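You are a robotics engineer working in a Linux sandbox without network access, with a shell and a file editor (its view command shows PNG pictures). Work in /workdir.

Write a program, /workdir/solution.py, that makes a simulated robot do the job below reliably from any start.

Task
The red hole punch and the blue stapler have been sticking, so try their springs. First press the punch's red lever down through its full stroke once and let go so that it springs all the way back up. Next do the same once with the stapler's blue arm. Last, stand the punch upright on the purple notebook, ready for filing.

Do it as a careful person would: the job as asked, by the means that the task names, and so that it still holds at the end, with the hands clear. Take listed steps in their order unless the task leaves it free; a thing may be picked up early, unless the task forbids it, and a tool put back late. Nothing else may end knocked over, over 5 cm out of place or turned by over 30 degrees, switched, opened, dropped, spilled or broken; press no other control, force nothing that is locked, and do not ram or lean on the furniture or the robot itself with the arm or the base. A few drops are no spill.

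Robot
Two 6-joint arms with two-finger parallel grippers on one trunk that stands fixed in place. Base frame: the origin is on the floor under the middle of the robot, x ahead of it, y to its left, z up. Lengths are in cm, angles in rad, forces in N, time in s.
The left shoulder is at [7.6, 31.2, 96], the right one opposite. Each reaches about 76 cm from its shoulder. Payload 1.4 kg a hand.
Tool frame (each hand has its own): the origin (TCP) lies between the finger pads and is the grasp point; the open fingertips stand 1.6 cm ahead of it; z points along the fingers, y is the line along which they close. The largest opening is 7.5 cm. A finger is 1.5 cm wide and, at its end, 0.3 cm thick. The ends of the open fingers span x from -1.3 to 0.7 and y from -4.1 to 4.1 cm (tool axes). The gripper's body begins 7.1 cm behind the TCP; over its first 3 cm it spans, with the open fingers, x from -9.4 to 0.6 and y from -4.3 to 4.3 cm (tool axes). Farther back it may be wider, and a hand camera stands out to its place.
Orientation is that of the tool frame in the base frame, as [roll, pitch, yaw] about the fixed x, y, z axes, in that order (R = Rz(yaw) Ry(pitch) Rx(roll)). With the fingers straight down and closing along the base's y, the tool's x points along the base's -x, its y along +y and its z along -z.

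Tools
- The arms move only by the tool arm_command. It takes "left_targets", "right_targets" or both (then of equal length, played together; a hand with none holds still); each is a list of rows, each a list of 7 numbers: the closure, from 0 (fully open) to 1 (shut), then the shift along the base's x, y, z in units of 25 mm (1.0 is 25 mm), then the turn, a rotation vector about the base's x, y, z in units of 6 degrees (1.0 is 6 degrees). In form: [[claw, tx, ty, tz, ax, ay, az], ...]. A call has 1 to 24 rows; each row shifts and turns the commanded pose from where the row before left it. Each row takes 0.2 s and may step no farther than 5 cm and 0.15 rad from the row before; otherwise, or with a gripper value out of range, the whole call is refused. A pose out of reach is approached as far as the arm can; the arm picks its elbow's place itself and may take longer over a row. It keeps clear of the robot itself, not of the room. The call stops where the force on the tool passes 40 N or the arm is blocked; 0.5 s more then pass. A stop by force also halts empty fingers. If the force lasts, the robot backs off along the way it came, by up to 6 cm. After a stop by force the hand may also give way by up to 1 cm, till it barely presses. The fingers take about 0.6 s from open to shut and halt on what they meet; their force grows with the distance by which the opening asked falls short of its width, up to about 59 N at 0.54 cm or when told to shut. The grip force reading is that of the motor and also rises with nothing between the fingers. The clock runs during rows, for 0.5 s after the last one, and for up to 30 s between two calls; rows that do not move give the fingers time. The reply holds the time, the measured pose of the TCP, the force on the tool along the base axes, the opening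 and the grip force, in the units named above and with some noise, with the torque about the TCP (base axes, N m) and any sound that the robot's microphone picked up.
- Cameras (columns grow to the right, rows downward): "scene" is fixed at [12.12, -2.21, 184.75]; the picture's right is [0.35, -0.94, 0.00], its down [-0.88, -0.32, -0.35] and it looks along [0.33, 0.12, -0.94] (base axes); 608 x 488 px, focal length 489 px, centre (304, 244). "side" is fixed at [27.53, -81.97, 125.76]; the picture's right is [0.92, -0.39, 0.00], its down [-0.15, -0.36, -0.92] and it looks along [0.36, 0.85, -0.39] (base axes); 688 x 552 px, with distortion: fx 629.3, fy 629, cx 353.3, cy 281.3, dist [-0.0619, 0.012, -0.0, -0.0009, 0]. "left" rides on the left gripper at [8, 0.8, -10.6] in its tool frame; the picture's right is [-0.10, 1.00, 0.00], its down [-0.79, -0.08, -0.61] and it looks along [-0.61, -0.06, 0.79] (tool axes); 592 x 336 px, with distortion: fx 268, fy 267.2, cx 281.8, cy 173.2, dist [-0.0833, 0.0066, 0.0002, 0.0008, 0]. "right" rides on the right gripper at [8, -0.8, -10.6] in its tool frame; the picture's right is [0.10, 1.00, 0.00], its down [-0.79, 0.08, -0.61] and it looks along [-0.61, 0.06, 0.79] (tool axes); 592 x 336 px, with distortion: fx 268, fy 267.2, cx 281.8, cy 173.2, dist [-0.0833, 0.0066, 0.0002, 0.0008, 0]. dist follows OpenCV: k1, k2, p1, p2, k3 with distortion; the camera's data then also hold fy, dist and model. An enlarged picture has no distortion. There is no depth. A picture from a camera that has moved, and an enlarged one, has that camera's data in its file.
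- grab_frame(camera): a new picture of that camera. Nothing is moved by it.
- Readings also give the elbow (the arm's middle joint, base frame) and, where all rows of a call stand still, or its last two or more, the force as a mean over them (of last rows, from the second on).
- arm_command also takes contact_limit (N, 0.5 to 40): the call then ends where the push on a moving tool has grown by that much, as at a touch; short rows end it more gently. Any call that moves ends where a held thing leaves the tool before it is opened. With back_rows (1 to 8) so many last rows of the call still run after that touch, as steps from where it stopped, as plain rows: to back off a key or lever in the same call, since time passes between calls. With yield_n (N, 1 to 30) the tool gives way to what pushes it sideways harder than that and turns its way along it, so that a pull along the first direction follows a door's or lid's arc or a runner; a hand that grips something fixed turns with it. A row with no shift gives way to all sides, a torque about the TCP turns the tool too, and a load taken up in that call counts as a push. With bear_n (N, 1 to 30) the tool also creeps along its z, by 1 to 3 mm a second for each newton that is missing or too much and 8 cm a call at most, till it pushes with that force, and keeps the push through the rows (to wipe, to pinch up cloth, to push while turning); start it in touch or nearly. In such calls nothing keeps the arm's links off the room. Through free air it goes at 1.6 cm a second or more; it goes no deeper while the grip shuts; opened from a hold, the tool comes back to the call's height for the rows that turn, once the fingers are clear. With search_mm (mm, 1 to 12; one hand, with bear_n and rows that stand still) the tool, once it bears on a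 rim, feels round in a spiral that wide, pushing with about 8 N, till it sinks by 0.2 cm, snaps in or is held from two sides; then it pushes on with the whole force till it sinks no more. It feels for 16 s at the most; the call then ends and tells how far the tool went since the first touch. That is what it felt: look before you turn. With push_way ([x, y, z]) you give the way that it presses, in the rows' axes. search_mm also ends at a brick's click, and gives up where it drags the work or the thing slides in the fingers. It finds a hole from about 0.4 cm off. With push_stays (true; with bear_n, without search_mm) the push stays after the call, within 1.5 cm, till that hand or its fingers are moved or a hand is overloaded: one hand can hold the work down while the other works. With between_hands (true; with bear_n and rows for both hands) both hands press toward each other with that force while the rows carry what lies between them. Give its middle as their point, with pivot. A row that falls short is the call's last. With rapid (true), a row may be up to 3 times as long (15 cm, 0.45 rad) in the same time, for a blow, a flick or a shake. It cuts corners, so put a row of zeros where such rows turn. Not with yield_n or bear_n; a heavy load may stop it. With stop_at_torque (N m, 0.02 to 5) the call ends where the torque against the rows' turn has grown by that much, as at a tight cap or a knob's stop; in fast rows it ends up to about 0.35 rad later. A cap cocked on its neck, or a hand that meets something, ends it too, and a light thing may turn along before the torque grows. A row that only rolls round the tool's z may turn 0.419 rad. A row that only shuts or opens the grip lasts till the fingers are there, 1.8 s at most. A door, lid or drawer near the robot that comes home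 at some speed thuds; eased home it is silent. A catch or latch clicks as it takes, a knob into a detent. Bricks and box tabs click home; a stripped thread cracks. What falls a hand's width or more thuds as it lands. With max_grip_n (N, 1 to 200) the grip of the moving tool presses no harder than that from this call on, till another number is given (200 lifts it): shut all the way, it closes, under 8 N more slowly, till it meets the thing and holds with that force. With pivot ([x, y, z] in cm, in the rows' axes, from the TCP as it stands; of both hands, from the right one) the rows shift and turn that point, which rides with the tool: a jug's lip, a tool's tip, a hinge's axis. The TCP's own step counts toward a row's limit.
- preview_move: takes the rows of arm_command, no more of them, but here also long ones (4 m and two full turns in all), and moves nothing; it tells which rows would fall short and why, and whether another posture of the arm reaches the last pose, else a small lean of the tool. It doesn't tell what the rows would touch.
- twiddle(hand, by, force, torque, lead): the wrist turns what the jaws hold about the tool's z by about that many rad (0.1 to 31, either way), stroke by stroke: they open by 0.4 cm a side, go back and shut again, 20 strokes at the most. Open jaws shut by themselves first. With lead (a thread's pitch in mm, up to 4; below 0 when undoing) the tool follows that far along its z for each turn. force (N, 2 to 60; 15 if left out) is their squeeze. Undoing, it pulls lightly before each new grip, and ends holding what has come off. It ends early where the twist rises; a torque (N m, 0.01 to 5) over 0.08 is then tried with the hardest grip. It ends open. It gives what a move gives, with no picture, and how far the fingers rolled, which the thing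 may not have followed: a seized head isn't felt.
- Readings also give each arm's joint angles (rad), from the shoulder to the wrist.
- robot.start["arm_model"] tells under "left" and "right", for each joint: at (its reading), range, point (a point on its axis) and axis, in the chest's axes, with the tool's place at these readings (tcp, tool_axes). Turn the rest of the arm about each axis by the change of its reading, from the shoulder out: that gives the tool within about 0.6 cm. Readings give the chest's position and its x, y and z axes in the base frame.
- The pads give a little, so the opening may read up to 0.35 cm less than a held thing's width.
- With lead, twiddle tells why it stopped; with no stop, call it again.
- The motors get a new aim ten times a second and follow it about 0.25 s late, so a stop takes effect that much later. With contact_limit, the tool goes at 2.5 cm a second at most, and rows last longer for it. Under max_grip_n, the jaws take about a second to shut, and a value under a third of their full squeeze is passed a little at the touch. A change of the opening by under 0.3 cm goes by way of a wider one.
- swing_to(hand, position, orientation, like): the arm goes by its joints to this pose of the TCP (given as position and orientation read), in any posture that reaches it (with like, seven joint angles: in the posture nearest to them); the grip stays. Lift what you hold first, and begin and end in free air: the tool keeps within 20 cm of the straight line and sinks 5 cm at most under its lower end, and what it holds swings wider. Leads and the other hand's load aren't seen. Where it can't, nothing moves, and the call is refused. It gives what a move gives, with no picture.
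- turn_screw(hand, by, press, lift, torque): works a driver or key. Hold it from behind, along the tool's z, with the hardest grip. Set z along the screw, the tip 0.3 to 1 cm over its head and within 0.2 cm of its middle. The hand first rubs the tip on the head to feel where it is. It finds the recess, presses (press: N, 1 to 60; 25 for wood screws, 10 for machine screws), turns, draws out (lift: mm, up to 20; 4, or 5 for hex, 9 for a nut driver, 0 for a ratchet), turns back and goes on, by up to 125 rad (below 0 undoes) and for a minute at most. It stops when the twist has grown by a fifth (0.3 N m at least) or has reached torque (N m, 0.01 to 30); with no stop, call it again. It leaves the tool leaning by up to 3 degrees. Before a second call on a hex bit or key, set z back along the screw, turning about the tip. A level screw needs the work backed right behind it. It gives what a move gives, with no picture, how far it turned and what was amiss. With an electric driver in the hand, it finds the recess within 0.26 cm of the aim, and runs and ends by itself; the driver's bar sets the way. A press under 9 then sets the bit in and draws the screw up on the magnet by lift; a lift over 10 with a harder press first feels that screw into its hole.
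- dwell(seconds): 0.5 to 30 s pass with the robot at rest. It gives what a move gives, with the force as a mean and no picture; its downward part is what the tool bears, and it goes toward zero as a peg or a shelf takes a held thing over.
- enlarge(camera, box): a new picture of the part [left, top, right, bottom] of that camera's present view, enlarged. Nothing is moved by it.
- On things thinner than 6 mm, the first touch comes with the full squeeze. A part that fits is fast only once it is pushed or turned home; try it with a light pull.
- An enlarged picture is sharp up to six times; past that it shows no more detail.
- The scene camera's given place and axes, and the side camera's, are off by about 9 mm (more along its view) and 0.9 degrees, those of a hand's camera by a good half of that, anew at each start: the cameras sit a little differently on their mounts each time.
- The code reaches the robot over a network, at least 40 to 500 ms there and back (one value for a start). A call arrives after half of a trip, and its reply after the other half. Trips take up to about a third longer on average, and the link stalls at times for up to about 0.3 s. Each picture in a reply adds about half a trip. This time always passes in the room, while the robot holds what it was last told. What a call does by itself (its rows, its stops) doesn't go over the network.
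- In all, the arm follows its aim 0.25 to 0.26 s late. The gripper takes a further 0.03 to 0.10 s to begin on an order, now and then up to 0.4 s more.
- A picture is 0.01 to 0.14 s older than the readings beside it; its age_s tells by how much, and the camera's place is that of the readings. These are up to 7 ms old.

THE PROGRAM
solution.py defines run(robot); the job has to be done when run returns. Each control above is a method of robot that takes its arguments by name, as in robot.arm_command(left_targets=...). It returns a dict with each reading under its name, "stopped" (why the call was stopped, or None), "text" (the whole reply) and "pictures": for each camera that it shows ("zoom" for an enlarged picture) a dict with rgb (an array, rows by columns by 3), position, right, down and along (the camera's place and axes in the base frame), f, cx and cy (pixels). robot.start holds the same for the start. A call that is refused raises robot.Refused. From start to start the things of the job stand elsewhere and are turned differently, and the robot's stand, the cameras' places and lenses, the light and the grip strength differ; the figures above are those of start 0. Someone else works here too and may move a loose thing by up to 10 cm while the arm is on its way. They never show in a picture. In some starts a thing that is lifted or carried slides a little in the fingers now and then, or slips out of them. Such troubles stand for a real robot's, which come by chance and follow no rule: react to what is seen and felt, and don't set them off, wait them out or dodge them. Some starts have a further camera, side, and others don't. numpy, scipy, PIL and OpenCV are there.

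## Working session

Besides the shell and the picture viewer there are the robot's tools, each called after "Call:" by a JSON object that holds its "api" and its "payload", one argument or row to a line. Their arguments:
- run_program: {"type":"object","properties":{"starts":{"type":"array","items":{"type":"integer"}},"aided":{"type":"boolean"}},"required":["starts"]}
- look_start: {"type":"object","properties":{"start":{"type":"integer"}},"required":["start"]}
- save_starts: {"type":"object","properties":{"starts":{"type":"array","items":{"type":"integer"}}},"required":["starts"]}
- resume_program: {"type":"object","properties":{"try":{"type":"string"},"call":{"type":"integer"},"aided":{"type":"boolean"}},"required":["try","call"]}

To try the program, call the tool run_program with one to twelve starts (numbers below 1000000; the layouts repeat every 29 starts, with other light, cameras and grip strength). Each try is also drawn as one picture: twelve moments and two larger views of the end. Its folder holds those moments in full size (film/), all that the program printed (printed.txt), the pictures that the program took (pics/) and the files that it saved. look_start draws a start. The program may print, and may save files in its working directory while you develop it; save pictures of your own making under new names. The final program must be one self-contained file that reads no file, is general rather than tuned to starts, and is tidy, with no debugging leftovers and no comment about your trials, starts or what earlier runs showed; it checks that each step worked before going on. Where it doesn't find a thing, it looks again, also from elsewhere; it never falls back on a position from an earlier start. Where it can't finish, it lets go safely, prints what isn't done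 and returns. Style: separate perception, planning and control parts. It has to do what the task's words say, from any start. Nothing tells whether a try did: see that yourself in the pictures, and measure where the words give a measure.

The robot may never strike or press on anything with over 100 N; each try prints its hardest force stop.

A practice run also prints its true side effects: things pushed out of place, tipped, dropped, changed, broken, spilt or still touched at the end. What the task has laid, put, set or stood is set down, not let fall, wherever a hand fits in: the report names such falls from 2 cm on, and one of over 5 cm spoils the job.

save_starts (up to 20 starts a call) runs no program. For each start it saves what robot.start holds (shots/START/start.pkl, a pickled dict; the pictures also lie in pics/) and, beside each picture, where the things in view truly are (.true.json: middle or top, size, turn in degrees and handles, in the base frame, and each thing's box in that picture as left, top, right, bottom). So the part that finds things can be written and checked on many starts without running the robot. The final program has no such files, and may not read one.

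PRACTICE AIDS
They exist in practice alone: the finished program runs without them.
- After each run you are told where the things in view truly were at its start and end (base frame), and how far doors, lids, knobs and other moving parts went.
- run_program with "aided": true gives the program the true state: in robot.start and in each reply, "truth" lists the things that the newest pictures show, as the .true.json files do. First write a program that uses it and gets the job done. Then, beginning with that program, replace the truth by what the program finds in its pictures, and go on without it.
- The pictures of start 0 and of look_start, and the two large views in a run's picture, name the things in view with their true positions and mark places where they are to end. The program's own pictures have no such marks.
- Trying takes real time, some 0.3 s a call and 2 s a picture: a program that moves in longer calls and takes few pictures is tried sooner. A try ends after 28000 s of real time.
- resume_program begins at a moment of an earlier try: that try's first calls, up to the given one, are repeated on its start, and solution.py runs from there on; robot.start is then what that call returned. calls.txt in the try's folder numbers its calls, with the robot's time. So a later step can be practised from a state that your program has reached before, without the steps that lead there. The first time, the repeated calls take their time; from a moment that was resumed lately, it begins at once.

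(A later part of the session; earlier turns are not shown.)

```bash
cd /workdir && cat src/b_perception.py; cat dev/dbg.py; cat dev/build.sh; cat dev/lg.sh
```

```text
# ============================================================================ perception

TOP_HEIGHT = 80.0
WORK_AREA = np.array([[30.0, -70.0], [100.0, 70.0]])
GOOD_MATCH = 0.78

Doubt = namedtuple("Doubt", "place height yaw lever skew")
SURVEY_DOUBT = Doubt(4.0, 0.05, 15 * DEG, 1e-4, 1e-4)
FIRST_DOUBT = Doubt(3.0, 0.6, 5 * DEG, 1e-4, 3 * DEG)
CLOSE_DOUBT = Doubt(0.6, 0.4, 3 * DEG, 1e-4, 1.5 * DEG)
HELD_DOUBT = Doubt(1.0, 0.5, 10 * DEG, 1e-4, 6 * DEG)


class View:
    """A picture freed of distortion and colour cast, with its camera.

    For a hand camera, tool is the hand's pose as read, and shift corrects the camera's mount.
    """

    def __init__(self, picture, tool=None, opening=0.0, shift=(0, 0, 0)):
        focal = picture["f"]
        self.lens = np.array([[focal, 0, picture["cx"] - 0.5],
                              [0, picture.get("fy", focal), picture["cy"] - 0.5], [0, 0, 1]])
        rgb = np.asarray(picture["rgb"], np.float32) / 255
        if picture.get("dist") is not None:
            rgb = cv2.undistort(rgb, self.lens, np.asarray(picture["dist"], float))
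        rgb = cv2.GaussianBlur(rgb, (0, 0), 1.0)
        grey = rgb[np.ptp(rgb, axis=2) <= 0.3 * rgb.max(2)]
        if len(grey):
            tint = np.maximum(np.median(grey, 0), 1e-3)
            rgb *= tint.mean() / tint
        self.rgb = rgb
        self.hsv = cv2.cvtColor(rgb, cv2.COLOR_RGB2HSV)
        axes = np.column_stack([picture["right"], picture["down"], picture["along"]])
        self.pose = pose(Rotation.from_matrix(axes).as_matrix(), picture["position"])
        self.tool = tool
        self.hidden = np.ones(rgb.shape[:2], bool)
        self.hidden[2:-2, 2:-2] = False
        if tool is not None:
            self.pose = shifted(self.pose, tool[:3, :3] @ shift)
            own = [piece for side in (-1, 1) for piece in self.slices(finger_points(opening, side))]
            gripper = self.draw([apply(tool, piece) for piece in own + [RAIL]])
            self.hidden |= ndimage.binary_dilation(gripper, iterations=6)

    @staticmethod
    def slices(finger):
        """A finger's points as convex pieces, each between two neighbouring cross-sections."""
        levels = np.unique(finger[:, 2])
        return [finger[(finger[:, 2] >= low) & (finger[:, 2] <= high)] for low, high in zip(levels, levels[1:])]

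    def without(self, thing):
        """This view, with all that the thing covers counted as hidden."""
        corners = apply(thing.pose, np.vstack(thing.shape.coloured(0) + thing.shape.black))
        away = ndimage.distance_transform_edt(~self.draw([corners], self.skewed(thing.skew)))
        view = copy(self)
        view.hidden = self.hidden | (away < 2 + 0.6 * self.pixels_per_cm(thing.position))
        return view

    def skewed(self, skew):
        """The camera's pose if the hand is turned by skew from its reading."""
        if self.tool is None:
            return self.pose
        return turn_about(Rotation.from_rotvec(skew).as_matrix(), self.tool[:3, 3]) @ self.pose

    def project(self, points, camera=None):
        camera = self.pose if camera is None else camera
        local = (np.asarray(points, float) - camera[:3, 3]) @ camera[:3, :3]
        return local[..., :2] / np.maximum(local[..., 2:], 0.5) * np.diag(self.lens)[:2] + self.lens[:2, 2]

    def on_plane(self, pixels, height):
        """Where the rays through these pixels meet a level plane."""
        rays = np.column_stack([pixels, np.ones(len(pixels))]) @ np.linalg.inv(self.lens).T @ self.pose[:3, :3].T
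        return self.pose[:3, 3] + rays * (height - self.pose[2, 3]) / np.minimum(rays[:, 2:], -1e-3)

    def pixels_per_cm(self, point):
        return self.lens[0, 0] / max((point - self.pose[:3, 3]) @ self.pose[:3, 2], 5.0)

    def draw(self, pieces, camera=None):
        canvas = np.zeros(self.hidden.shape, np.uint8)
        for piece in pieces:
            corners = np.clip(self.project(piece, camera), -1e4, 1e4).round().astype(np.int32)
            cv2.fillConvexPoly(canvas, cv2.convexHull(corners), 1)
        return canvas > 0

    def blobs(self, shape):
        """Masks of the patches that have the shape's colour, the largest first; hidden parts join them."""
        hue, saturation, value = np.moveaxis(self.hsv, 2, 0)
        chroma = saturation * value
        mask = (np.abs(wrap((hue - shape.hue) * DEG)) < 22 * DEG) & (saturation > 0.22) & (chroma > 0.02)
        if mask.any():
            mask &= chroma > 0.3 * np.percentile(chroma[mask], 60)
        mask = ndimage.binary_opening(mask, np.ones((3, 3)))
        labels = ndimage.label(mask | ndimage.binary_erosion(self.hidden, iterations=2))[0] * mask
        sizes = np.bincount(labels.ravel())[1:]
        return [labels == k + 1 for k in np.argsort(-sizes)[:5] if sizes[k] > 40]


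def border(mask, skip=None, most=None):
    """Pixels along the border of a mask, without those under skip."""
    rings = cv2.findContours(mask.astype(np.uint8), cv2.RETR_LIST, cv2.CHAIN_APPROX_NONE)[0]
    points = np.vstack([np.zeros((0, 2), int)] + [ring[:, 0] for ring in rings if len(ring) > 20])
    if skip is not None:
        points = points[~skip[points[:, 1], points[:, 0]]]
    return points[::1 + len(points) // most if most else 1].astype(float)


def outside_by(points, corners):
    """How far each pixel lies outside the convex hull of the corners; negative inside."""
    hull = corners[cv2.convexHull(corners.astype(np.float32), returnPoints=False)[:, 0]]
    edges = np.roll(hull, -1, 0) - hull
    normals = edges[:, ::-1] * [1, -1] / (np.hypot(*edges.T)[:, None] + 1e-9)
    return (points @ normals.T - (hull * normals).sum(1)).max(1)


class Outline:
    """The borders of a thing's coloured and black parts in one view, to fit its shape to."""

    def __init__(self, view, shape, near):
        self.view, self.shape = view, shape
        self.scale = view.pixels_per_cm(near)
        centre = view.project(near)[::-1]
        blobs = [blob for blob in view.blobs(shape)
                 if np.hypot(*(np.argwhere(blob) - centre).T).min() < 14 * self.scale]
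        self.mask = np.zeros_like(view.hidden)
        for blob in blobs:
            if blob.sum() > 0.15 * blobs[0].sum():
                self.mask |= ndimage.binary_fill_holes(blob)
        self.coloured = border(self.mask, view.hidden, 160)
        self.black = np.zeros((0, 2))
        if shape.black and blobs:
            away = ndimage.distance_transform_edt(~self.mask)
            value = view.hsv[..., 2]
            around = (away > 0) & (away < 5 * self.scale)
            dark = ndimage.binary_opening(value < 0.52 * np.percentile(value[around], 75), iterations=2)
            whole = ndimage.binary_fill_holes(ndimage.binary_propagation(away < 4, mask=dark | (away < 4)))
            self.black = border(whole, view.hidden | (away < 6) | (away > 8 * self.scale), 120)

    def misses(self, values):
        """Distances in cm of the border points from the outline at these values."""
        body, camera = pose(turn(Z, values[3]), values[:3]), self.view.skewed(values[5:])
        camera = np.linalg.inv(body) @ camera
        parts = ((self.coloured, self.shape.coloured(values[4]) + self.shape.chrome), (self.black, self.shape.black))
        return np.concatenate([np.min([outside_by(points, self.view.project(piece, camera)) for piece in pieces], 0)
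                               for points, pieces in parts if len(points)]) / self.scale

    def fit(self, guess, spread):
        """The best pose near a guess that is this doubtful."""
        if len(self.coloured) < 25:
            return replace(guess, match=0.0, cost=np.inf)
        prior = np.r_[guess.position, guess.yaw, guess.angle, guess.skew]
        doubt = np.repeat(spread, (2, 1, 1, 1, 3))
        coloured = np.arange(len(self.coloured) + len(self.black)) < len(self.coloured)

        def residuals(steps, reach):
            misses = self.misses(prior + steps * doubt)
            softened = np.sign(misses) * np.sqrt(np.log1p((misses / reach) ** 2))
            weights = np.where(coloured, 1.0, 0.7 if reach < 1 else 0.0)
            return np.r_[softened * weights * min(reach, 0.5) * 5, steps]

        steps = np.zeros(8)
        for reach in (2.0, 0.4, 0.12):
            result = least_squares(residuals, steps, args=(reach,), max_nfev=20, ftol=1e-4,
                                   jac=lambda at, reach: slopes(residuals, at, 1e-3 / np.maximum(doubt, 0.1), reach))
            steps = result.x
        values = prior + steps * doubt
        found = Thing(self.shape, values[:3], wrap(values[3]), values[4], values[5:], cost=result.cost)
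        drawn = self.view.draw([apply(found.pose, piece) for piece in self.shape.coloured(found.angle)],
                               self.view.skewed(found.skew))
        seen = ~self.view.hidden
        return replace(found, match=(drawn & self.mask & seen).sum() / max(((drawn | self.mask) & seen).sum(), 1))


def slopes(function, at, deltas, *args):
    """Jacobian by forward differences."""
    here = function(at, *args)
    return np.column_stack([(function(at + step, *args) - here) / step.sum() for step in np.diag(deltas)])


def spot(view, shape):
    """Rough pose of the patch that best suits the shape's colour and size, or None."""
    best, least = None, 1.0
    for blob in view.blobs(shape):
        ring = view.on_plane(border(blob), TOP_HEIGHT + 0.75 * shape.size[2])[:, :2]
        if not len(ring):
            continue
        middle, sides, angle = cv2.minAreaRect(ring.astype(np.float32))
        misfit = abs(np.log(max(sides[0] * sides[1], 1e-3) / (shape.size[0] * shape.size[1])))
        if misfit < least and (WORK_AREA[0] < middle).all() and (middle < WORK_AREA[1]).all():
            best, least = Thing(shape, np.array([*middle, TOP_HEIGHT]), angle * DEG), misfit
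    return best


def locate(view, rough):
    """Pose of a thing standing on the top, trying each way that it may be facing."""
    outline = Outline(view, rough.shape, rough.position)
    doubt = SURVEY_DOUBT if view.tool is None else SURVEY_DOUBT._replace(skew=FIRST_DOUBT.skew)
    fits = [outline.fit(replace(rough, yaw=rough.yaw + k * np.pi / 2), doubt)
            for k in range(4 if rough.shape.lever else 2)]
    return min(fits, key=lambda fit: fit.cost)


def find_near(view, thing):
    """A thing that may have been moved by a hand's width since it was seen, or None."""
    outline = Outline(view, thing.shape, thing.position)
    found = outline.fit(thing, FIRST_DOUBT._replace(place=2.0, height=1.2))
    if found.match < 0.88:
        fits = [outline.fit(replace(thing, position=thing.position + shift), FIRST_DOUBT._replace(yaw=10 * DEG))
                for shift in grid((-7, 0, 7), (-7, 0, 7), [0])]
        found = max([found, *fits], key=lambda fit: fit.match + 0.05 * (fit is found))
    return found if found.match > GOOD_MATCH else None


def find_held(view, expected):
    """The punch in the hand whose view this is, near the expected pose; its lean goes into the skew."""
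    level = pose(turn(Z, yaw_of(expected)))
    skew = gap(expected, level)[1]
    position = apply(turn_about(Rotation.from_rotvec(skew).as_matrix(), view.tool[:3, 3]), expected[:3, 3])
    return Outline(view, PUNCH, position).fit(Thing(PUNCH, position, yaw_of(expected), skew=skew), HELD_DOUBT)


def mount_shift(views):
    """Correction of a hand camera's place, from where it sees the open fingertips.

    The views are from different places; what is dark in all of them is taken for fingers.
    """
    view = views[-1]
    light = np.max([each.hsv[..., 2] / np.median(each.hsv[..., 2]) for each in views], 0)
    apexes = apply(view.tool, grid([0.7], (-3.85, 3.85), [1.55]))
    seen = []
    for u, v in view.project(apexes).astype(int):
        window = light[v - 28:v + 50, u - 28:u + 28]
        labels, count = ndimage.label(window < np.percentile(window, (8, 70)).mean())
        if not count:
            return None
        rows, columns = np.nonzero(labels == 1 + np.argmax(np.bincount(labels.ravel())[1:]))
        seen.append([u - 28 + columns[rows <= rows.min() + 2].mean(), v - 28.5 + rows.min()])
    result = least_squares(lambda shift: (view.project(apexes - view.tool[:3, :3] @ shift) - seen).ravel(), np.zeros(3))
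    return result.x if np.abs(result.fun).max() < 2.0 and np.linalg.norm(result.x) < 2.2 else None


class Scene:
    """The things, and where the top is bare, from one view from above."""

    CELL = 0.4

    def __init__(self, view, things):
        self.things = {thing.shape: thing for thing in things}
        self.offset = np.zeros(3)
        punch = self.things[PUNCH]
        if self.things[NOTEBOOK].covers(punch.position):
            raised = view.on_plane(view.project([punch.position]), TOP_HEIGHT + NOTEBOOK.size[2])[0]
            self.things[PUNCH] = replace(punch, position=raised)
        xs, ys = (np.arange(low, high, self.CELL) for low, high in WORK_AREA.T)
        cells = np.stack(np.meshgrid(xs, ys, [TOP_HEIGHT], indexing="ij"), -1)[:, :, 0]
        pixels = view.project(cells).astype(np.float32)

        def from_above(image):
            return cv2.remap(np.float32(image), pixels, None, cv2.INTER_LINEAR)

        pieces = [apply(thing.pose, piece) for thing in things
                  for piece in thing.shape.coloured(0) + thing.shape.black]
        known = ndimage.binary_dilation(from_above(view.draw(pieces)) > 0, iterations=3)
        seen = from_above(~view.hidden) > 0.99
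        shade = np.log(from_above(view.rgb) + 0.01)
        slope = np.stack(np.gradient(shade, self.CELL, axis=(0, 1)))
        self.front = self.front_edge(slope[0], seen & ~known, cells, things)
        behind = cells[..., 0] - np.polyval(self.front, cells[..., 1])
        ring = ndimage.binary_dilation(known, iterations=8) & ~known & seen & (behind > 1)
        edges = np.linalg.norm(slope, axis=(0, 3))
        plain = (np.abs(shade - np.median(shade[ring], 0)).max(2) < 0.4) & (edges < 0.34) & seen
        labels, _ = ndimage.label(ndimage.binary_opening((plain | known) & (behind > 0.8), iterations=2))
        bare = np.isin(labels, labels[known & (labels > 0)])
        labels, _ = ndimage.label(ndimage.binary_opening(~bare & (behind > 1.6)))
        clutter = (np.bincount(labels.ravel()) * self.CELL ** 2 > 6)[labels] & (labels > 0)
        self.to_clutter = ndimage.distance_transform_edt(~clutter) * self.CELL

    @staticmethod
    def front_edge(slope, usable, cells, things):
        """The line x = a y + b of the top's front edge: the first long edge in front of the things."""
        contrast = np.where(usable, np.linalg.norm(slope, axis=2), np.nan)
        xs, ys = cells[:, 0, 0], cells[0, :, 1]
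        places = np.array([thing.position for thing in things])
        columns = np.flatnonzero((ys > places[:, 1].min() - 10) & (ys < places[:, 1].max() + 10))
        lines = []
        for lean, row in product(np.linspace(-0.1, 0.1, 21), np.flatnonzero(xs < places[:, 0].min() - 1)):
            rows = np.clip(np.round(row + lean * (columns - columns.mean())).astype(int), 0, len(xs) - 1)
            along = contrast[rows, columns]
            if np.isfinite(along).mean() > 0.3:
                lines.append((np.nanpercentile(along, 35), xs[row], lean))
        strong = [line for line in lines if line[0] > 0.11]
        if not strong:
            return np.array([0, places[:, 0].min() - 4])
        nearest = max(line[1] for line in strong)
        _, x, lean = max(line for line in strong if line[1] > nearest - 1.2)
        return np.array([lean, x - lean * ys[columns].mean()])

    def __getitem__(self, shape):
        thing = self.things[shape]
        return replace(thing, position=thing.position + self.offset)

    def __setitem__(self, shape, thing):
        self.things[shape] = replace(thing, position=thing.position - self.offset)

    def from_clutter(self, points):
        """Level distance from whatever else stands on the top."""
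        cells = ((points - self.offset)[..., :2] - WORK_AREA[0]) / self.CELL
        cells = np.clip(cells.round().astype(int), 0, np.array(self.to_clutter.shape) - 1)
        return self.to_clutter[cells[..., 0], cells[..., 1]]

    def from_edge(self, points):
        """How far behind the top's front edge the points lie."""
        local = points - self.offset
        return local[..., 0] - np.polyval(self.front, local[..., 1])



# ---- development hooks
import pickle, traceback
np.set_printoptions(precision=2, suppress=True, linewidth=220)
_D = {'n': 0, 'fits': [], 'truth': {}, 'scenes': [], 'start': None}
def log(*a):
    with open('log.txt', 'a') as f: print(*a, file=f)
_print = print
def print(*a, **k):
    _print(*a, **k)
    if 'file' not in k: _print('>>>', *a, file=open('log.txt', 'a'))
def _tr():
    T = _D['truth']; o = []
    if 'hole punch' in T: t = T['hole punch']; o.append(f"P{t['centre']} y{t['yaw']:.0f} t{t['tilt']}")
    if 'hole punch' in T and 'hole punch lever' in T and T['hole punch']['tilt']:
        l = T['hole punch lever']; v = np.array(l['centre']) - T['hole punch']['centre']; a = np.array(l['axis']); f = np.array([-a[1], a[0], 0])
        o.append(f"(far_down {np.degrees(np.arctan2(v @ f, v[2]) - np.arctan2(-1.03, 3.9)):.0f} side {np.degrees(np.arcsin(a[2])):.0f})")
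    for n in ('hole punch lever', 'stapler arm'):
        if n in T: o.append(str(T[n]['now']))
    return ' '.join(o)
_call = Rig.call
def call(self, control, **kw):
    _D['n'] += 1
    r = _call(self, control, **kw)
    _D['truth'].update({t['name']: t for t in r.get('truth', [])})
    if r.get('pictures'): _D['pic'] = list(r['pictures'].values())[0]
    if control in ('arm_command', 'swing_to'):
        sd = kw.get('hand') or ('left' if 'left_targets' in kw else 'right')
        d = np.sum(kw[sd + '_targets'], 0)[1:4] * 2.5 if control == 'arm_command' else 'swing'
        _D.setdefault('moves', []).append((_D['n'], control, sd, kw, {k[len(sd) + 1:]: v for k, v in r.items() if k.startswith(sd)}, r['stopped']))
        log(' ', _D['n'], sd[0], d, '->', np.array(r[sd + '_position']), 'F', np.array(r.get(sd + '_mean force', r[sd + '_wrist_force'])).round(1), 'w', r[sd + '_gripper_width'], f'sl{np.degrees(np.arcsin(-Rotation.from_euler("xyz", r[sd + "_orientation"]).as_matrix()[2, 2])):.0f}', _tr(), (r['stopped'] or '')[28:90])
    return r
Rig.call = call
_vinit = View.__init__
def vinit(self, picture, tool=None, opening=0.0, shift=(0, 0, 0)):
    _vinit(self, picture, tool, opening, shift); self.args = (picture, tool, opening, np.array(shift))
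View.__init__ = vinit
def _true(sh):
    T = _D['truth']
    try:
        if sh is PUNCH: t = T['hole punch']; return np.r_[t['centre'][:2], t['foot_top_z'][0]], t['yaw']
        if sh is STAPLER:
            t = T['stapler arm']; a = np.array(t['axis']); y = np.array([-a[1], a[0], 0]); return np.r_[(np.array(t['pivot']) - 5.9 * y)[:2], 80], np.degrees(np.arctan2(a[1], a[0]))
        t = T['notebook']; return np.r_[t['centre'][:2], 80], t['yaw']
    except KeyError: return None
_fit = Outline.fit
def fit(self, guess, spread):
    f = _fit(self, guess, spread)
    if self.view.tool is not None:
        t = _true(f.shape)
        log('FIT', _D['n'], f.shape.name, f.position, f'yaw {f.yaw/DEG:.1f} ang {f.angle/DEG:.1f} skew', f.skew / DEG, f'm {f.match:.2f} c {f.cost:.0f} mount', self.view.args[3], 'd', f.position - guess.position, *(('ERR', f.position - t[0], round(wrap(f.yaw - t[1] * DEG) / DEG, 1)) if t else ()))
        _D['fits'].append(dict(n=_D['n'], name=f.shape.name, guess=(guess.position, guess.yaw, guess.angle, guess.skew), spread=tuple(spread), found=(f.position, f.yaw, f.angle, f.skew), true=t, truth=dict(_D['truth'])))
    return f
Outline.fit = fit
_look = Arm.look
def look(self):
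    v = _look(self); _D.setdefault('views', {})[_D['n']] = v.args; return v
Arm.look = look
_survey = Job.survey
def survey(self, *a):
    s = _survey(self, *a)
    log('SURVEY', _D['n'], *[f'{sh.name} {s[sh].position} y{s[sh].yaw/DEG:.0f} m{s[sh].match:.2f};' for sh in s.things], 'off', s.offset, 'front', s.front)
    return s
Job.survey = survey
_sinit = Scene.__init__
def sinit(self, view, things):
    _sinit(self, view, things); _D['scenes'].append((view.args[0], [(t.shape.name, t.position, t.yaw) for t in things], dict(_D['truth'])))
Scene.__init__ = sinit
def gname(g):
    a = g.held[:3, 0] * np.sign(g.held[2, 1]); return f"d{np.degrees(np.arctan2(-a[1],-a[0])):.0f}/m{g.steepness/DEG:.0f}/{'u' if g.held[2,1]>0 else 'n'}"
_plan = Job.plan
def plan(self, *a):
    t = _plan(self, *a)
    if isinstance(t, Transfer):
        g = t.route[-1]; log('PLAN', t.side, gname(t.grasp), 'final' if t.grasp.firm else 'slide', g[:3, 3], f'yaw {np.degrees(np.arctan2(g[1,0],g[0,0])):.0f} h {t.route[0][2,3]-80:.1f}')
    elif isinstance(t, np.ndarray): log('PLAN new goal', t[:3, 3])
    else: log('PLAN', t[0], f'slope {np.degrees(np.arcsin(-t[1][2,2])):.0f} y_z {t[1][2,1]:.2f}')
    return t
Job.plan = plan
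_run = run
def run(robot):
    _D['truth'].update({t['name']: t for t in robot.start.get('truth', [])})
    _D['start'] = {k: v for k, v in robot.start.items()}
    try: _run(robot)
    except Exception as e: log(traceback.format_exc()); _print("CRASH", repr(e))
    finally: _D.pop('pic', None); pickle.dump(_D, open('dump.pkl', 'wb'))
#!/bin/sh
cd /workdir; cat src/*.py > dev/sol.py; cp dev/sol.py solution.py; for f in "$@"; do cat $f >> solution.py; done
#!/bin/sh
# lg.sh RUN FROM TO : log lines between two call numbers
awk -v a=$2 -v b=$3 '{n=($1 ~ /^[0-9]+$/)?$1:(($1=="FIT"||$1=="SURVEY")?$2:n); if(n>=a && n<=b) print}' /workdir/runs/$1/log.txt | sed -E 's/ +/ /g; s/\[ /[/g; s/ \]/]/g; s/mount \[[^]]*\] //; s/-0\.0 -0\.0//' | cut -c1-${4:-170}
```

Call:
{"api": "run_program", "payload": {
  "starts": [2],
  "aided": true
}}

```text
start 2: the program ran to its end; ended at 181 s after 134 calls; force stops 0; side effects: none; picture: runs/014_start2/film.png
truly, at the start (base frame, cm): hole punch lever middle [67.4, 23.5, 85.8], turned to -0.0 degrees (shut 0.0, open 16.0); stapler arm middle [64.1, 10.0, 84.1], turned to -0.0 degrees (shut 0.0, open 9.0); hole punch middle [66.7, 22.7, 81.9], turned 137.0 degrees; notebook middle [65.5, -23.1, 80.6], turned 89.0 degrees; sponge middle [63.7, -40.0, 81.6]; mug middle [65.7, -3.0, 84.7], turned 150.0 degrees; spray bottle middle [81.7, -38.0, 93.5], turned -90.0 degrees; spray bottle trigger middle [81.7, -34.3, 102.5], turned to -0.0 degrees (shut 0.0, open 20.0)
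truly, at the end (base frame, cm): hole punch lever middle [64.2, -21.4, 87.1], turned to -0.0 degrees (shut 0.0, open 16.0); stapler arm middle [64.1, 10.0, 84.1], turned to -0.0 degrees (shut 0.0, open 9.0); hole punch middle [64.4, -22.4, 83.2], turned -171.0 degrees; notebook middle [65.5, -23.1, 80.6], turned 89.0 degrees
truly, parts that move: hole punch lever turns from 0 (shut) to 16 (open) degrees: -0 at the start, -0 to 16 on the way, -0 at the end; stapler arm turns from 0 (shut) to 9 (open) degrees: -0 at the start, -0 to 9 on the way, -0 at the end; spray bottle trigger turns from 0 (shut) to 20 (open) degrees: -0 at the start, -0 to -0 on the way, -0 at the end; top sideboard drawer slides from 0 (shut) to 308 (open) mm: 0 at the start, 0 to 0 on the way, 0 at the end
Trying again: the left arm stopped: stopped in row 10 (left hand): the held thing left the tool; the commanded pose is now the measured one
Done.
```

```bash
cd /workdir && sh dev/lg.sh 014_start2 0 200 200
```

```text
 1 l swing -> [22.04 52.17 100.] F [2.5 2.8 2.5] w 7.49 sl75 P[66.7, 22.7, 81.9] y137 t0  
 2 r [0. 0. 8.07] -> [39.55 -30.01 95.82] F [0.1 0.6 -2.3] w 7.49 sl89 P[66.7, 22.7, 81.9] y137 t0  
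 3 r swing -> [22.15 -52.25 100.03] F [1.3 -2.1 1.8] w 7.49 sl75 P[66.7, 22.7, 81.9] y137 t0  
SURVEY 5 hole punch [65.31 24.98 80.02] y137 m0.97; stapler [62.61 12.17 80.] y-90 m0.97; notebook [64.2 -20.64 79.97] y89 m0.97; off [0. 0. 0.] front [-0.03 49.67]
PLAN left slope 55 y_z -0.57
 6 l swing -> [56.5 21.17 95.6] F [-2.8 0.3 0.] w 7.49 sl55 P[66.7, 22.7, 81.9] y137 t0  
FIT 7 hole punch [67. 23.17 79.16] yaw 137.3 ang -0.0 skew [-0.27 -0.08 1.23] m 0.99 c 10 d [1.69 -1.81 -0.85] ERR [0.3 0.47 -0.84] 0.3
 8 l [0. 0. 0.] -> [56.56 21.2 95.58] F [-4.2 0.4 -0.6] w 0.0 sl55 P[66.7, 22.7, 81.9] y137 t0  
 9 l [11.36 3.99 -4.67] -> [67.78 25.22 91.01] F [-11.9 0.6 -1.4] w 0.0 sl54 P[66.7, 22.7, 81.9] y137 t0  
FIT 10 hole punch [66.86 22.64 79.2] yaw 137.0 ang -0.0 skew [-0.95 1.03 1.42] m 0.99 c 6 d [-0.14 -0.53 0.03] ERR [0.16 -0.06 -0.8] 0.0
 11 l [-0.01 -0.39 -0.8] -> [67.94 24.96 90.42] F [-5.6 0.2 1.] w 0.0 sl54 P[66.7, 22.7, 81.9] y137 t0  
 12 l [-0.12 -0.21 -0.8] -> [68.02 24.85 89.98] F [-0.8 0.5 2.] w 0.0 sl54 P[66.7, 22.7, 81.9] y137 t0  
 13 l [-0.18 -0.13 -0.8] -> [67.78 24.78 88.97] F [3.2 0.3 1.4] w 0.0 sl54 P[66.7, 22.7, 81.9] y137 t0  
 14 l [-0.01 -0.08 -0.8] -> [67.82 24.64 88.34] F [0.7 0.6 2.3] w 0.0 sl54 P[66.7, 22.7, 81.9] y137 t0  
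 15 l [-0.04 0.02 -0.8] -> [67.99 24.61 87.92] F [-5.4 0.4 2.8] w 0.0 sl54 P[66.7, 22.7, 81.9] y137 t0 0.4 -0.0 
FIT 16 hole punch [66.99 22.32 79.19] yaw 137.2 ang -0.0 skew [-1.38 0.58 1.4] m 0.99 c 57 d [0.13 -0.33 -0.01] ERR [0.29 -0.38 -0.81] 0.2
 17 l [-1. 0.1 -1.46] -> [67.99 24.65 87.83] F [-0.7 0.6 3.] w 0.0 sl54 P[66.7, 22.7, 81.9] y137 t0 1.0 -0.0 
 18 l [-0.79 0.05 -1.7] -> [68.01 24.69 87.62] F [2. 0.2 6.2] w 0.0 sl54 P[66.7, 22.7, 81.9] y137 t0 2.2 -0.0 
 19 l [-0.84 0.05 -1.78] -> [68.16 24.86 86.98] F [-10.2 0.8 6.5] w 0.0 sl54 P[66.7, 22.7, 81.9] y137 t0 6.9 -0.0 
 20 l [-0.25 0.17 -1.24] -> [68.26 24.94 86.57] F [-12.3 0.8 8.8] w 0.0 sl54 P[66.7, 22.7, 81.9] y137 t0 9.9 -0.0 
 21 l [-0.3 0.08 -1.01] -> [68.33 25.02 86.37] F [-0.2 0.8 10.9] w 0.0 sl54 P[66.7, 22.7, 81.9] y137 t0 11.7 -0.0 
 22 l [-0.9 0.08 -1.69] -> [68.36 25.09 85.98] F [-8. 1. 11.1] w 0.0 sl54 P[66.7, 22.7, 81.9] y137 t0 14.1 -0.0 
 23 l [-0.4 0.06 -0.95] -> [68.39 25.12 85.69] F [-3.4 2.2 13.6] w 0.0 sl53 P[66.7, 22.7, 81.9] y137 t0 16.0 -0.0 
 24 l [-1.01 0.04 -1.69] -> [68.37 25.11 85.6] F [-8.3 0.9 16.2] w 0.0 sl53 P[66.7, 22.7, 81.9] y137 t0 16.0 -0.0 
 25 l [-1.1 0.01 -1.45] -> [68.32 25.12 85.49] F [-12.5 2.3 18.6] w 0.0 sl54 P[66.7, 22.7, 81.9] y137 t0 16.0 -0.0 
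 26 l [-0.28 0.02 -0.35] -> [69.25 24.82 87.6] F [-4.1 1.2 2.1] w 0.0 sl50 P[66.8, 22.7, 81.9] y136 t0 3.1 -0.0 : the arm was blocked (hand on something outside); the command
FIT 27 hole punch [67.07 22.3 79.36] yaw 137.0 ang 4.9 skew [-1.84 0.96 1.37] m 1.00 c 48 d [0.21 -0.34 0.16] ERR [0.27 -0.4 -0.64] 1.0
FIT 27 hole punch [67.02 22.28 79.5] yaw 137.2 ang 6.7 skew [-1.83 1.46 1.35] m 1.00 c 49 d [0.16 -0.36 0.3] ERR [0.22 -0.42 -0.5] 1.2
 28 l [-7.05 -0.12 -12.76] -> [70.68 24.54 87.78] F [-0.4 0.5 1.6] w 0.0 sl47 P[66.8, 22.7, 81.9] y136 t0 1.5 -0.0 : the arm was blocked (hand on something outside); the command
 29 l [-2.76 0.65 4.63] -> [66.46 25.55 88.53] F [-1.7 1.7 -3.9] w 0.0 sl61 P[66.7, 22.7, 81.9] y136 t0  
 30 l [-8.07 -6.57 6.04] -> [58.73 19.19 95.8] F [9.3 -1.5 1.7] w 0.0 sl54 P[66.7, 22.7, 81.9] y136 t0  
 31 l [0. 0. 0.] -> [58.71 19.22 95.74] F [0.2 0.4 -0.3] w 7.49 sl54 P[66.7, 22.7, 81.9] y136 t0  
FIT 32 hole punch [66.85 22.79 79.25] yaw 136.4 ang 0.8 skew [-0.74 0.44 1.64] m 0.99 c 7 d [-0.01 0.14 0.05] ERR [0.15 0.09 -0.75] 0.4
FIT 32 hole punch [66.73 22.64 79.27] yaw 136.6 ang 2.1 skew [-1.28 0.8 1.68] m 0.98 c 10 d [-0.13 -0. 0.07] ERR [0.03 -0.06 -0.73] 0.6
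 33 l swing -> [22.18 52.31 99.95] F [4. 3.8 2.9] w 7.49 sl75 P[66.7, 22.7, 81.9] y136 t0  
SURVEY 35 hole punch [66.98 23.14 80.01] y136 m0.97; stapler [64.4 10.38 80.01] y-90 m0.99; notebook [65.89 -22.44 79.97] y89 m0.97; off [1.69 -1.81 0.] front [-0.03 49.67]
PLAN left slope 55 y_z 0.00
 36 l swing -> [53.29 14.27 93.4] F [0.5 -1.2 0.2] w 7.49 sl55 P[66.7, 22.7, 81.9] y136 t0  
FIT 37 stapler [64.74 10.11 79.49] yaw -88.8 ang -0.0 skew [-1.78 -1.04 1.71] m 0.94 c 20 d [0.34 -0.28 -0.52] ERR [0.74 0.11 -0.51] 1.2
 38 l [0. 0. 0.] -> [53.31 14.34 93.35] F [-3. 0.5 0.4] w 0.0 sl55 P[66.7, 22.7, 81.9] y136 t0  
 39 l [6.57 -4. -3.25] -> [60.01 10.52 90.37] F [-11.1 4.1 -2.5] w 0.0 sl56 P[66.7, 22.7, 81.9] y136 t0  
FIT 40 stapler [64.52 9.87 79.64] yaw -88.7 ang -0.0 skew [-1.19 -0.93 2.] m 0.96 c 14 d [-0.22 -0.24 0.15] ERR [0.52 -0.13 -0.36] 1.3
 41 l [-0.23 -0.31 -0.8] -> [59.97 10.31 90.02] F [2.8 -0.4 2.5] w 0.0 sl56 P[66.7, 22.7, 81.9] y136 t0  
 42 l [-0.21 -0.16 -0.8] -> [59.52 10.13 88.56] F [3.6 -1.1 1.1] w 0.0 sl57 P[66.7, 22.7, 81.9] y136 t0  
 43 l [0.12 -0.04 -0.8] -> [59.84 9.95 88.32] F [-1.7 0.9 1.7] w 0.0 sl56 P[66.7, 22.7, 81.9] y136 t0  
 44 l [-0.12 0.09 -0.8] -> [59.64 9.9 87.34] F [1.2 0.4 2.] w 0.0 sl56 P[66.7, 22.7, 81.9] y136 t0  
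FIT 45 stapler [64.5 9.77 79.63] yaw -88.3 ang -0.0 skew [-2.07 -0.92 2.17] m 0.93 c 26 d [-0.02 -0.09 -0.01] ERR [0.5 -0.23 -0.37] 1.7
 46 l [-1.17 0.42 -1.54] -> [59.41 9.98 86.76] F [8.3 -2.3 2.9] w 0.0 sl57 P[66.7, 22.7, 81.9] y136 t0 -0.0 3.1 
 47 l [-0.58 0.2 -1.1] -> [59.31 10.02 86.25] F [2.6 -1.3 4.4] w 0.0 sl57 P[66.7, 22.7, 81.9] y136 t0 -0.0 5.7 
 48 l [-0.45 0.17 -1.02] -> [59.17 10.06 85.67] F [7.3 -1.4 4.5] w 0.0 sl57 P[66.7, 22.7, 81.9] y136 t0 -0.0 9.0 
 49 l [-0.5 0.18 -1.07] -> [59.11 9.99 85.56] F [-4.9 1.6 6.8] w 0.0 sl56 P[66.7, 22.7, 81.9] y136 t0 -0.0 9.0 
 50 l [-0.9 0.25 -1.36] -> [59.09 9.98 85.53] F [2. -1.4 8.8] w 0.0 sl56 P[66.7, 22.7, 81.9] y136 t0 -0.0 9.0 
 51 l [-0.91 0.33 -1.25] -> [59.03 9.94 85.44] F [-4.9 2.3 11.9] w 0.0 sl56 P[66.7, 22.7, 81.9] y136 t0 -0.0 9.0 
FIT 52 stapler [64.39 9.89 79.26] yaw -88.4 ang 8.3 skew [-1.09 -0.65 2.25] m 0.96 c 19 d [-0.12 0.03 -0.38] ERR [0.39 -0.11 -0.74] 1.6
FIT 52 stapler [64.36 9.89 79.33] yaw -88.4 ang 8.6 skew [-1.38 -0.92 2.28] m 0.96 c 15 d [-0.15 0.02 -0.31] ERR [0.36 -0.11 -0.67] 1.6
 53 l [4.75 -1.13 12.31] -> [59.57 10.1 91.38] F [-12.9 5.1 -3.3] w 0.0 sl57 P[66.7, 22.7, 81.9] y136 t0  
 54 l [-5.95 3.73 1.34] -> [54.04 14.04 92.58] F [9. -3.9 1.5] w 0.0 sl57 P[66.7, 22.7, 81.9] y136 t0  
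 55 l [0. 0. 0.] -> [53.97 14. 92.42] F [-1.4 0.3 -0.6] w 7.49 sl57 P[66.7, 22.7, 81.9] y136 t0  
FIT 56 stapler [64.68 9.96 79.45] yaw -88.3 ang -0.2 skew [-2.09 -0.77 2.2] m 0.95 c 19 d [0.16 0.1 -0.19] ERR [0.68 -0.04 -0.55] 1.7
FIT 56 stapler [64.68 9.96 79.59] yaw -88.4 ang 0.1 skew [-2.27 -1.12 2.23] m 0.94 c 24 d [0.16 0.1 -0.05] ERR [0.68 -0.04 -0.41] 1.6
 57 l [0. 0. 4.08] -> [53.92 14.09 96.11] F [-1.6 0.2 -2.8] w 7.49 sl58 P[66.7, 22.7, 81.9] y136 t0  
 58 l swing -> [22.2 52.42 99.91] F [-0.3 -0.5 -0.7] w 7.49 sl75 P[66.7, 22.7, 81.9] y136 t0  
SURVEY 60 hole punch [67.21 23.02 80.02] y136 m0.98; stapler [64.49 10.22 80.] y-90 m0.97; notebook [66.06 -22.59 79.97] y89 m0.97; off [1.86 -1.95 0.] front [-0.03 49.67]
PLAN left d90/m45/n slide [57.21 27.02 80.02] yaw -165 h 0.0
 61 l swing -> [60.61 30.67 96.5] F [-1.6 -0.6 -1.] w 7.49 sl44 P[66.7, 22.7, 81.9] y136 t0  
FIT 62 hole punch [67.39 22.44 78.98] yaw 135.7 ang -0.0 skew [0.44 -0.55 0.7] m 0.99 c 6 d [0.18 -0.58 -1.04] ERR [0.69 -0.26 -1.02] -0.3
 63 l [0. 0. 0.] -> [60.69 30.99 96.65] F [-3.5 -1.3 -0.4] w 6.32 sl44 P[66.7, 22.7, 81.9] y136 t0  
 64 l [2.28 -1.58 -6.34] -> [62.89 29.66 90.49] F [4.1 1.8 1.1] w 6.32 sl44 P[66.7, 22.7, 81.9] y136 t0  
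FIT 65 hole punch [67.42 21.9 79.02] yaw 135.6 ang -0.0 skew [0.34 -0.57 1.02] m 0.99 c 4 d [0.03 -0.54 0.04] ERR [0.72 -0.8 -0.98] -0.4
 66 l [1.79 -1.81 -1.99] -> [64.56 27.76 88.42] F [-6.7 -1.1 0.] w 6.32 sl44 P[66.7, 22.7, 81.9] y136 t0  
FIT 67 hole punch [67.38 21.86 79.12] yaw 135.9 ang -0.0 skew [-0.15 -0.5 1.05] m 0.99 c 4 d [-0.04 -0.04 0.1] ERR [0.68 -0.84 -0.88] -0.1
 68 l [2.4 -1.4 -2.44] -> [67.38 26.36 86.33] F [-7. -0.7 1.2] w 6.32 sl44 P[66.7, 22.7, 81.9] y136 t0  
 69 l [-0.42 -0. -0.35] -> [67.04 26.39 85.68] F [10.4 1.9 0.9] w 6.32 sl44 P[66.7, 22.7, 81.9] y136 t0  
 70 l [0. 0. 0.] -> [67.61 25.67 87.05] F [-0.1 0.4 0.7] w 2.89 sl41 P[67.0, 22.4, 82.7] y137 t9 (far_down -0 side 9) 0.9 -0.0 
 71 l [0. 0. 0.] -> [67.61 25.66 87.05] F [0.8 0.7 1.6] w 2.89 sl41 P[67.0, 22.4, 82.7] y137 t9 (far_down -0 side 9) 0.9 -0.0 
 72 l [-12.65 2.36 -0.11] -> [60.74 27.95 86.57] F [-8.2 -1.1 -0.6] w 2.73 sl45 P[65.6, 22.5, 81.9] y147 t0  ): the held thing left the tool; the commanded pose is now the
 73 l [0. 0. 0.] -> [60.8 27.88 86.7] F [0.1 0. 0.2] w 6.32 sl44 P[65.6, 22.5, 81.9] y147 t0  
 74 l [-4.56 0.4 5.18] -> [56.61 28.12 91.39] F [4.5 -0.2 -0.8] w 6.32 sl45 P[65.6, 22.5, 81.9] y147 t0  
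>>> Trying again: the left arm stopped: stopped in row 10 (left hand): the held thing left the tool; the commanded pose is now the measured one
 75 l [0. 0. 5.11] -> [56.27 28.22 96.01] F [0.5 -0.6 -2.9] w 6.32 sl45 P[65.6, 22.5, 81.9] y147 t0  
 76 l swing -> [22.32 52.28 99.91] F [3.5 3.6 1.4] w 6.32 sl75 P[65.6, 22.5, 81.9] y147 t0  
 77 l [0. 0. 0.] -> [22.24 52.22 100.] F [2.3 2.5 1.7] w 7.49 sl75 P[65.6, 22.5, 81.9] y147 t0  
SURVEY 79 hole punch [66.21 22.67 80.02] y147 m0.98; stapler [64.64 10.07 80.] y-90 m0.97; notebook [66.23 -22.73 79.97] y89 m0.97; off [2.03 -2.09 0.] front [-0.03 49.66]
PLAN left d105/m45/u slide [58.21 24.67 80.02] yaw -165 h 0.0
 80 l swing -> [57.96 27.99 96.84] F [1.3 -1.1 0.4] w 7.49 sl40 P[65.6, 22.5, 81.9] y147 t0  
FIT 81 hole punch [66.27 22.88 78.94] yaw 148.3 ang 0.0 skew [-1.02 -0.82 0.92] m 0.96 c 30 d [0.06 0.21 -1.08] ERR [0.67 0.38 -1.06] 1.3
 82 l [0. 0. 0.] -> [57.9 27.89 96.73] F [0.1 0. 2.3] w 6.32 sl40 P[65.6, 22.5, 81.9] y147 t0  
 83 l [2.12 -0.1 -6.69] -> [59.79 27.83 89.58] F [-7.2 1.2 1.2] w 6.32 sl42 P[65.6, 22.5, 81.9] y147 t0  
FIT 84 hole punch [66.32 22.48 79.21] yaw 148.6 ang 0.0 skew [-1.56 -1.27 1.49] m 0.94 c 12 d [0.05 -0.4 0.27] ERR [0.72 -0.02 -0.79] 1.6
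 85 l [2.3 -0.66 -1.02] -> [61.97 27.46 88.36] F [-6.7 0.9 1.] w 6.32 sl42 P[65.6, 22.5, 81.9] y147 t0  
FIT 86 hole punch [66.4 22.37 79.22] yaw 148.8 ang 0.0 skew [-1.38 -1.45 1.74] m 0.94 c 11 d [0.08 -0.11 0.02] ERR [0.8 -0.13 -0.78] 1.8
 87 l [3.07 -0.67 -2.24] -> [65.27 26.88 86.41] F [-5.5 0.8 1.5] w 6.32 sl42 P[65.6, 22.5, 81.9] y147 t0  
 88 l [-0.23 -0.09 -0.29] -> [65.26 26.71 86.43] F [-1.7 -0.5 0.9] w 6.32 sl41 P[65.6, 22.5, 81.9] y147 t0  
 89 l [-0.22 0.08 -0.31] -> [65.23 26.75 86.3] F [-0.5 -0.2 1.4] w 6.32 sl42 P[65.6, 22.5, 81.9] y147 t0  
 90 l [0. 0. 0.] -> [65.85 26.43 87.25] F [-2.2 0.2 1.6] w 2.46 sl39 P[66.6, 21.5, 83.0] y153 t9 (far_down -7 side 9) 5.3 -0.0 
 91 l [0. 0. 0.] -> [65.87 26.43 87.28] F [-2.7 0.4 1.8] w 2.46 sl39 P[66.6, 21.5, 83.0] y153 t9 (far_down -7 side 9) 5.0 -0.0 
 92 l [-10.35 0.09 0.3] -> [55.81 25.6 88.22] F [-1.4 -1.6 5.7] w 2.26 sl39 P[60.5, 22.7, 83.6] y-159 t14 (far_down -14 side 9) 3.0 -0.0 
 93 l [0. 0. 0.] -> [54.73 26.4 86.42] F [0. -1.1 2.3] w 6.28 sl41 P[60.5, 22.4, 81.9] y-161 t0  
 94 l [-3.45 -3.52 5.39] -> [51.11 23.19 90.72] F [1.4 -0.5 -1.4] w 6.28 sl42 P[60.5, 22.4, 81.9] y-161 t0  
 95 l [0. 0. 5.78] -> [51.03 23.26 96.3] F [-0.3 1.2 -2.1] w 6.28 sl42 P[60.5, 22.4, 81.9] y-161 t0  
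 96 l swing -> [22.17 52.4 100.] F [3.7 4.4 2.1] w 6.28 sl75 P[60.5, 22.4, 81.9] y-161 t0  
 97 l [0. 0. 0.] -> [22.22 52.42 100.02] F [0. -0.2 -0.2] w 7.49 sl75 P[60.5, 22.4, 81.9] y-161 t0  
SURVEY 99 hole punch [61.16 22.7 80.01] y-161 m0.98; stapler [64.64 10.18 80.] y-90 m0.96; notebook [66.27 -22.61 79.97] y89 m0.97; off [2.04 -1.98 0.] front [-0.03 49.66]
PLAN left d44/m0/n final [64.77 -22.59 81.27] yaw -170 h 13.8
 100 l swing -> [51.34 27.68 97.26] F [1.5 0.5 3.3] w 7.49 sl9 P[60.5, 22.4, 81.9] y-161 t0  
FIT 101 hole punch [61.89 22.12 78.8] yaw -161.5 ang -0.0 skew [-0.13 0.29 0.13] m 0.96 c 39 d [0.73 -0.58 -1.21] ERR [1.39 -0.28 -1.2] -0.5
 102 l [0. 0. 0.] -> [51.31 27.64 97.09] F [-0.2 0.7 1.5] w 4.17 sl9 P[60.5, 22.4, 81.9] y-161 t0  
 103 l [0.62 -0.64 -10.58] -> [51.64 27.02 86.24] F [-3.5 0.2 4.7] w 4.17 sl9 P[60.5, 22.4, 81.9] y-161 t0  
FIT 104 hole punch [61.57 21.92 79.35] yaw -160.6 ang -0.0 skew [-1.7 -0.61 0.4] m 0.81 c 46 d [-0.31 -0.2 0.55] ERR [1.07 -0.48 -0.65] 0.4
 105 l [2.32 -1.51 0.39] -> [53.92 25.27 86.23] F [-1.4 0.9 -0.3] w 4.17 sl11 P[60.5, 22.4, 81.9] y-161 t0  
 106 l [0.04 0.24 0.4] -> [54. 25.43 86.53] F [1.5 0.4 -3.9] w 4.17 sl10 P[60.5, 22.4, 81.9] y-161 t0  
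FIT 107 hole punch [61.44 22.12 79.36] yaw -160.0 ang -0.0 skew [-1.4 -0.96 0.22] m 0.90 c 42 d [-0.13 0.2 0.01] ERR [0.94 -0.28 -0.64] 1.0
 108 l [3.21 -1.33 -0.49] -> [57.14 24.32 86.88] F [-2.4 0.2 1.2] w 4.17 sl10 P[60.5, 22.4, 81.9] y-161 t0  
 109 l [0.07 -0.22 -0.84] -> [57.24 24.15 85.86] F [-4.1 0. 1.6] w 4.17 sl11 P[60.5, 22.4, 81.9] y-161 t0  
 110 l [0. 0. 0.] -> [57.24 24.15 85.81] F [-3.8 0.3 1.5] w 0.9 sl11 P[60.5, 22.4, 81.9] y-161 t0 0.4 -0.0 
 111 l [-0.03 -0.05 14.64] -> [56.84 24.25 96.1] F [-2. -0.2 -6.4] w 0.9 sl17 P[59.6, 22.5, 91.5] y-160 t7 (far_down 2 side 7)  
 112 l [0.37 -0.15 4.35] -> [57.41 24.16 99.94] F [-0.7 1.2 -4.5] w 0.9 sl12 P[60.9, 22.2, 95.6] y-164 t2 (far_down -1 side 2)  
 113 l [0.55 -10.56 0.51] -> [57.49 13.52 101.44] F [-2.1 1.1 -1.7] w 0.9 sl10 P[61.0, 11.2, 97.2] y-169 t0  
 114 l [1.46 -11.09 -0.99] -> [59.08 2.6 99.64] F [-6.2 2.6 -2.6] w 0.9 sl12 P[62.4, 0.2, 95.2] y-170 t1 (far_down 0 side 1)  
 115 l [0.87 -11.34 0.81] -> [60.01 -8.69 99.73] F [-8.7 5.5 -2.9] w 0.9 sl11 P[63.3, -11.3, 95.2] y-173 t1 (far_down 1 side 1)  
 116 l [0.94 -11.23 0.72] -> [61.61 -19.98 99.94] F [-11. 10.1 -5.] w 0.9 sl11 P[64.9, -22.8, 95.1] y-175 t2 (far_down -1 side 2)  
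FIT 117 hole punch [66.12 -23.11 93.42] yaw -171.0 ang -0.0 skew [-1.74 -1.64 3.73] m 0.90 c 41 d [0.69 -0.44 0.16] ERR [1.22 -0.31 0.32] 4.0
FIT 117 notebook [66.94 -23.22 79.85] yaw 89.1 ang -0.0 skew [-0.29 -0.66 0.3] m 1.00 c 1 d [0.66 -0.61 -0.13] ERR [1.44 -0.12 -0.15] 0.1
 118 l [-0.73 -0.17 -7.28] -> [60.57 -19.84 93.35] F [1. -0.6 -1.2] w 0.9 sl10 P[64.3, -22.2, 88.6] y-171 t1 (far_down 0 side 0)  
 119 l [0. 0. -0.8] -> [60.54 -19.87 92.] F [-2.3 2.4 -1.3] w 0.9 sl10 P[64.2, -22.2, 87.2] y-171 t1 (far_down 0 side 1)  
 120 l [0. 0. -0.8] -> [60.59 -19.92 91.86] F [0.5 0. -1.1] w 0.9 sl9 P[64.3, -22.3, 87.2] y-171 t1 (far_down -1 side 0)  
 121 l [0. 0. -0.8] -> [60.55 -19.92 90.94] F [0.2 0.3 -1.1] w 0.9 sl10 P[64.3, -22.3, 86.2] y-171 t1 (far_down -1 side 0)  
 122 l [0. 0. -0.8] -> [60.48 -19.92 89.85] F [-3.6 4.2 -0.7] w 0.9 sl10 P[64.2, -22.3, 85.2] y-171 t1 (far_down -2 side 0)  
 123 l [0. 0. -0.8] -> [60.48 -19.88 88.79] F [-4.1 4.4 -0.7] w 0.9 sl10 P[64.1, -22.2, 84.1] y-171 t1 (far_down -0 side 1)  
 124 l [0. 0. -0.8] -> [60.41 -19.93 88.04] F [-6.1 5.9 -0.2] w 0.9 sl10 P[64.1, -22.2, 83.3] y-171 t1 (far_down 0 side 1)  
 125 l [0. 0. -0.8] -> [60.47 -19.99 87.96] F [-5.9 5.9 0.] w 0.9 sl9 P[64.2, -22.4, 83.3] y-171 t1 (far_down -3 side 0)  
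 126 l [0. 0. -0.8] -> [60.52 -20.07 87.95] F [-8.7 8.4 1.8] w 0.9 sl8 P[64.4, -22.5, 83.5] y-170 t2 (far_down -3 side -1)  
 127 l [-0.37 0.44 -4.85] -> [60.6 -19.97 87.71] F [-6.9 6. 2.] w 0.9 sl8 P[64.4, -22.5, 83.5] y-170 t2 (far_down -3 side -1) 0.2 -0.0 
 128 l [0. 0. 0.] -> [60.59 -19.97 87.78] F [-0.2 -0. 0.] w 4.21 sl8 P[64.4, -22.4, 83.2] y-171 t0  
 129 l [-5.52 3.3 2.43] -> [55.19 -16.58 88.4] F [4.7 -3.9 -3.9] w 4.21 sl9 P[64.4, -22.4, 83.2] y-171 t0  
 130 l [0. 0. 8.1] -> [55.07 -16.44 96.13] F [0.2 0.3 -2.9] w 4.21 sl9 P[64.4, -22.4, 83.2] y-171 t0  
 131 l swing -> [22.27 52.25 99.96] F [3.1 2.8 1.6] w 4.21 sl74 P[64.4, -22.4, 83.2] y-171 t0  
 132 l [0. 0. 0.] -> [22.22 52.21 99.93] F [2.2 2.7 1.8] w 7.49 sl75 P[64.4, -22.4, 83.2] y-171 t0  
SURVEY 134 hole punch [65.19 -22.47 81.3] y-171 m0.96; stapler [64.65 10.07 80.] y-90 m0.96; notebook [66.13 -22.73 79.98] y90 m0.90; off [2.04 -2.09 0.] front [0.03 50.13]
>>> Done.
```

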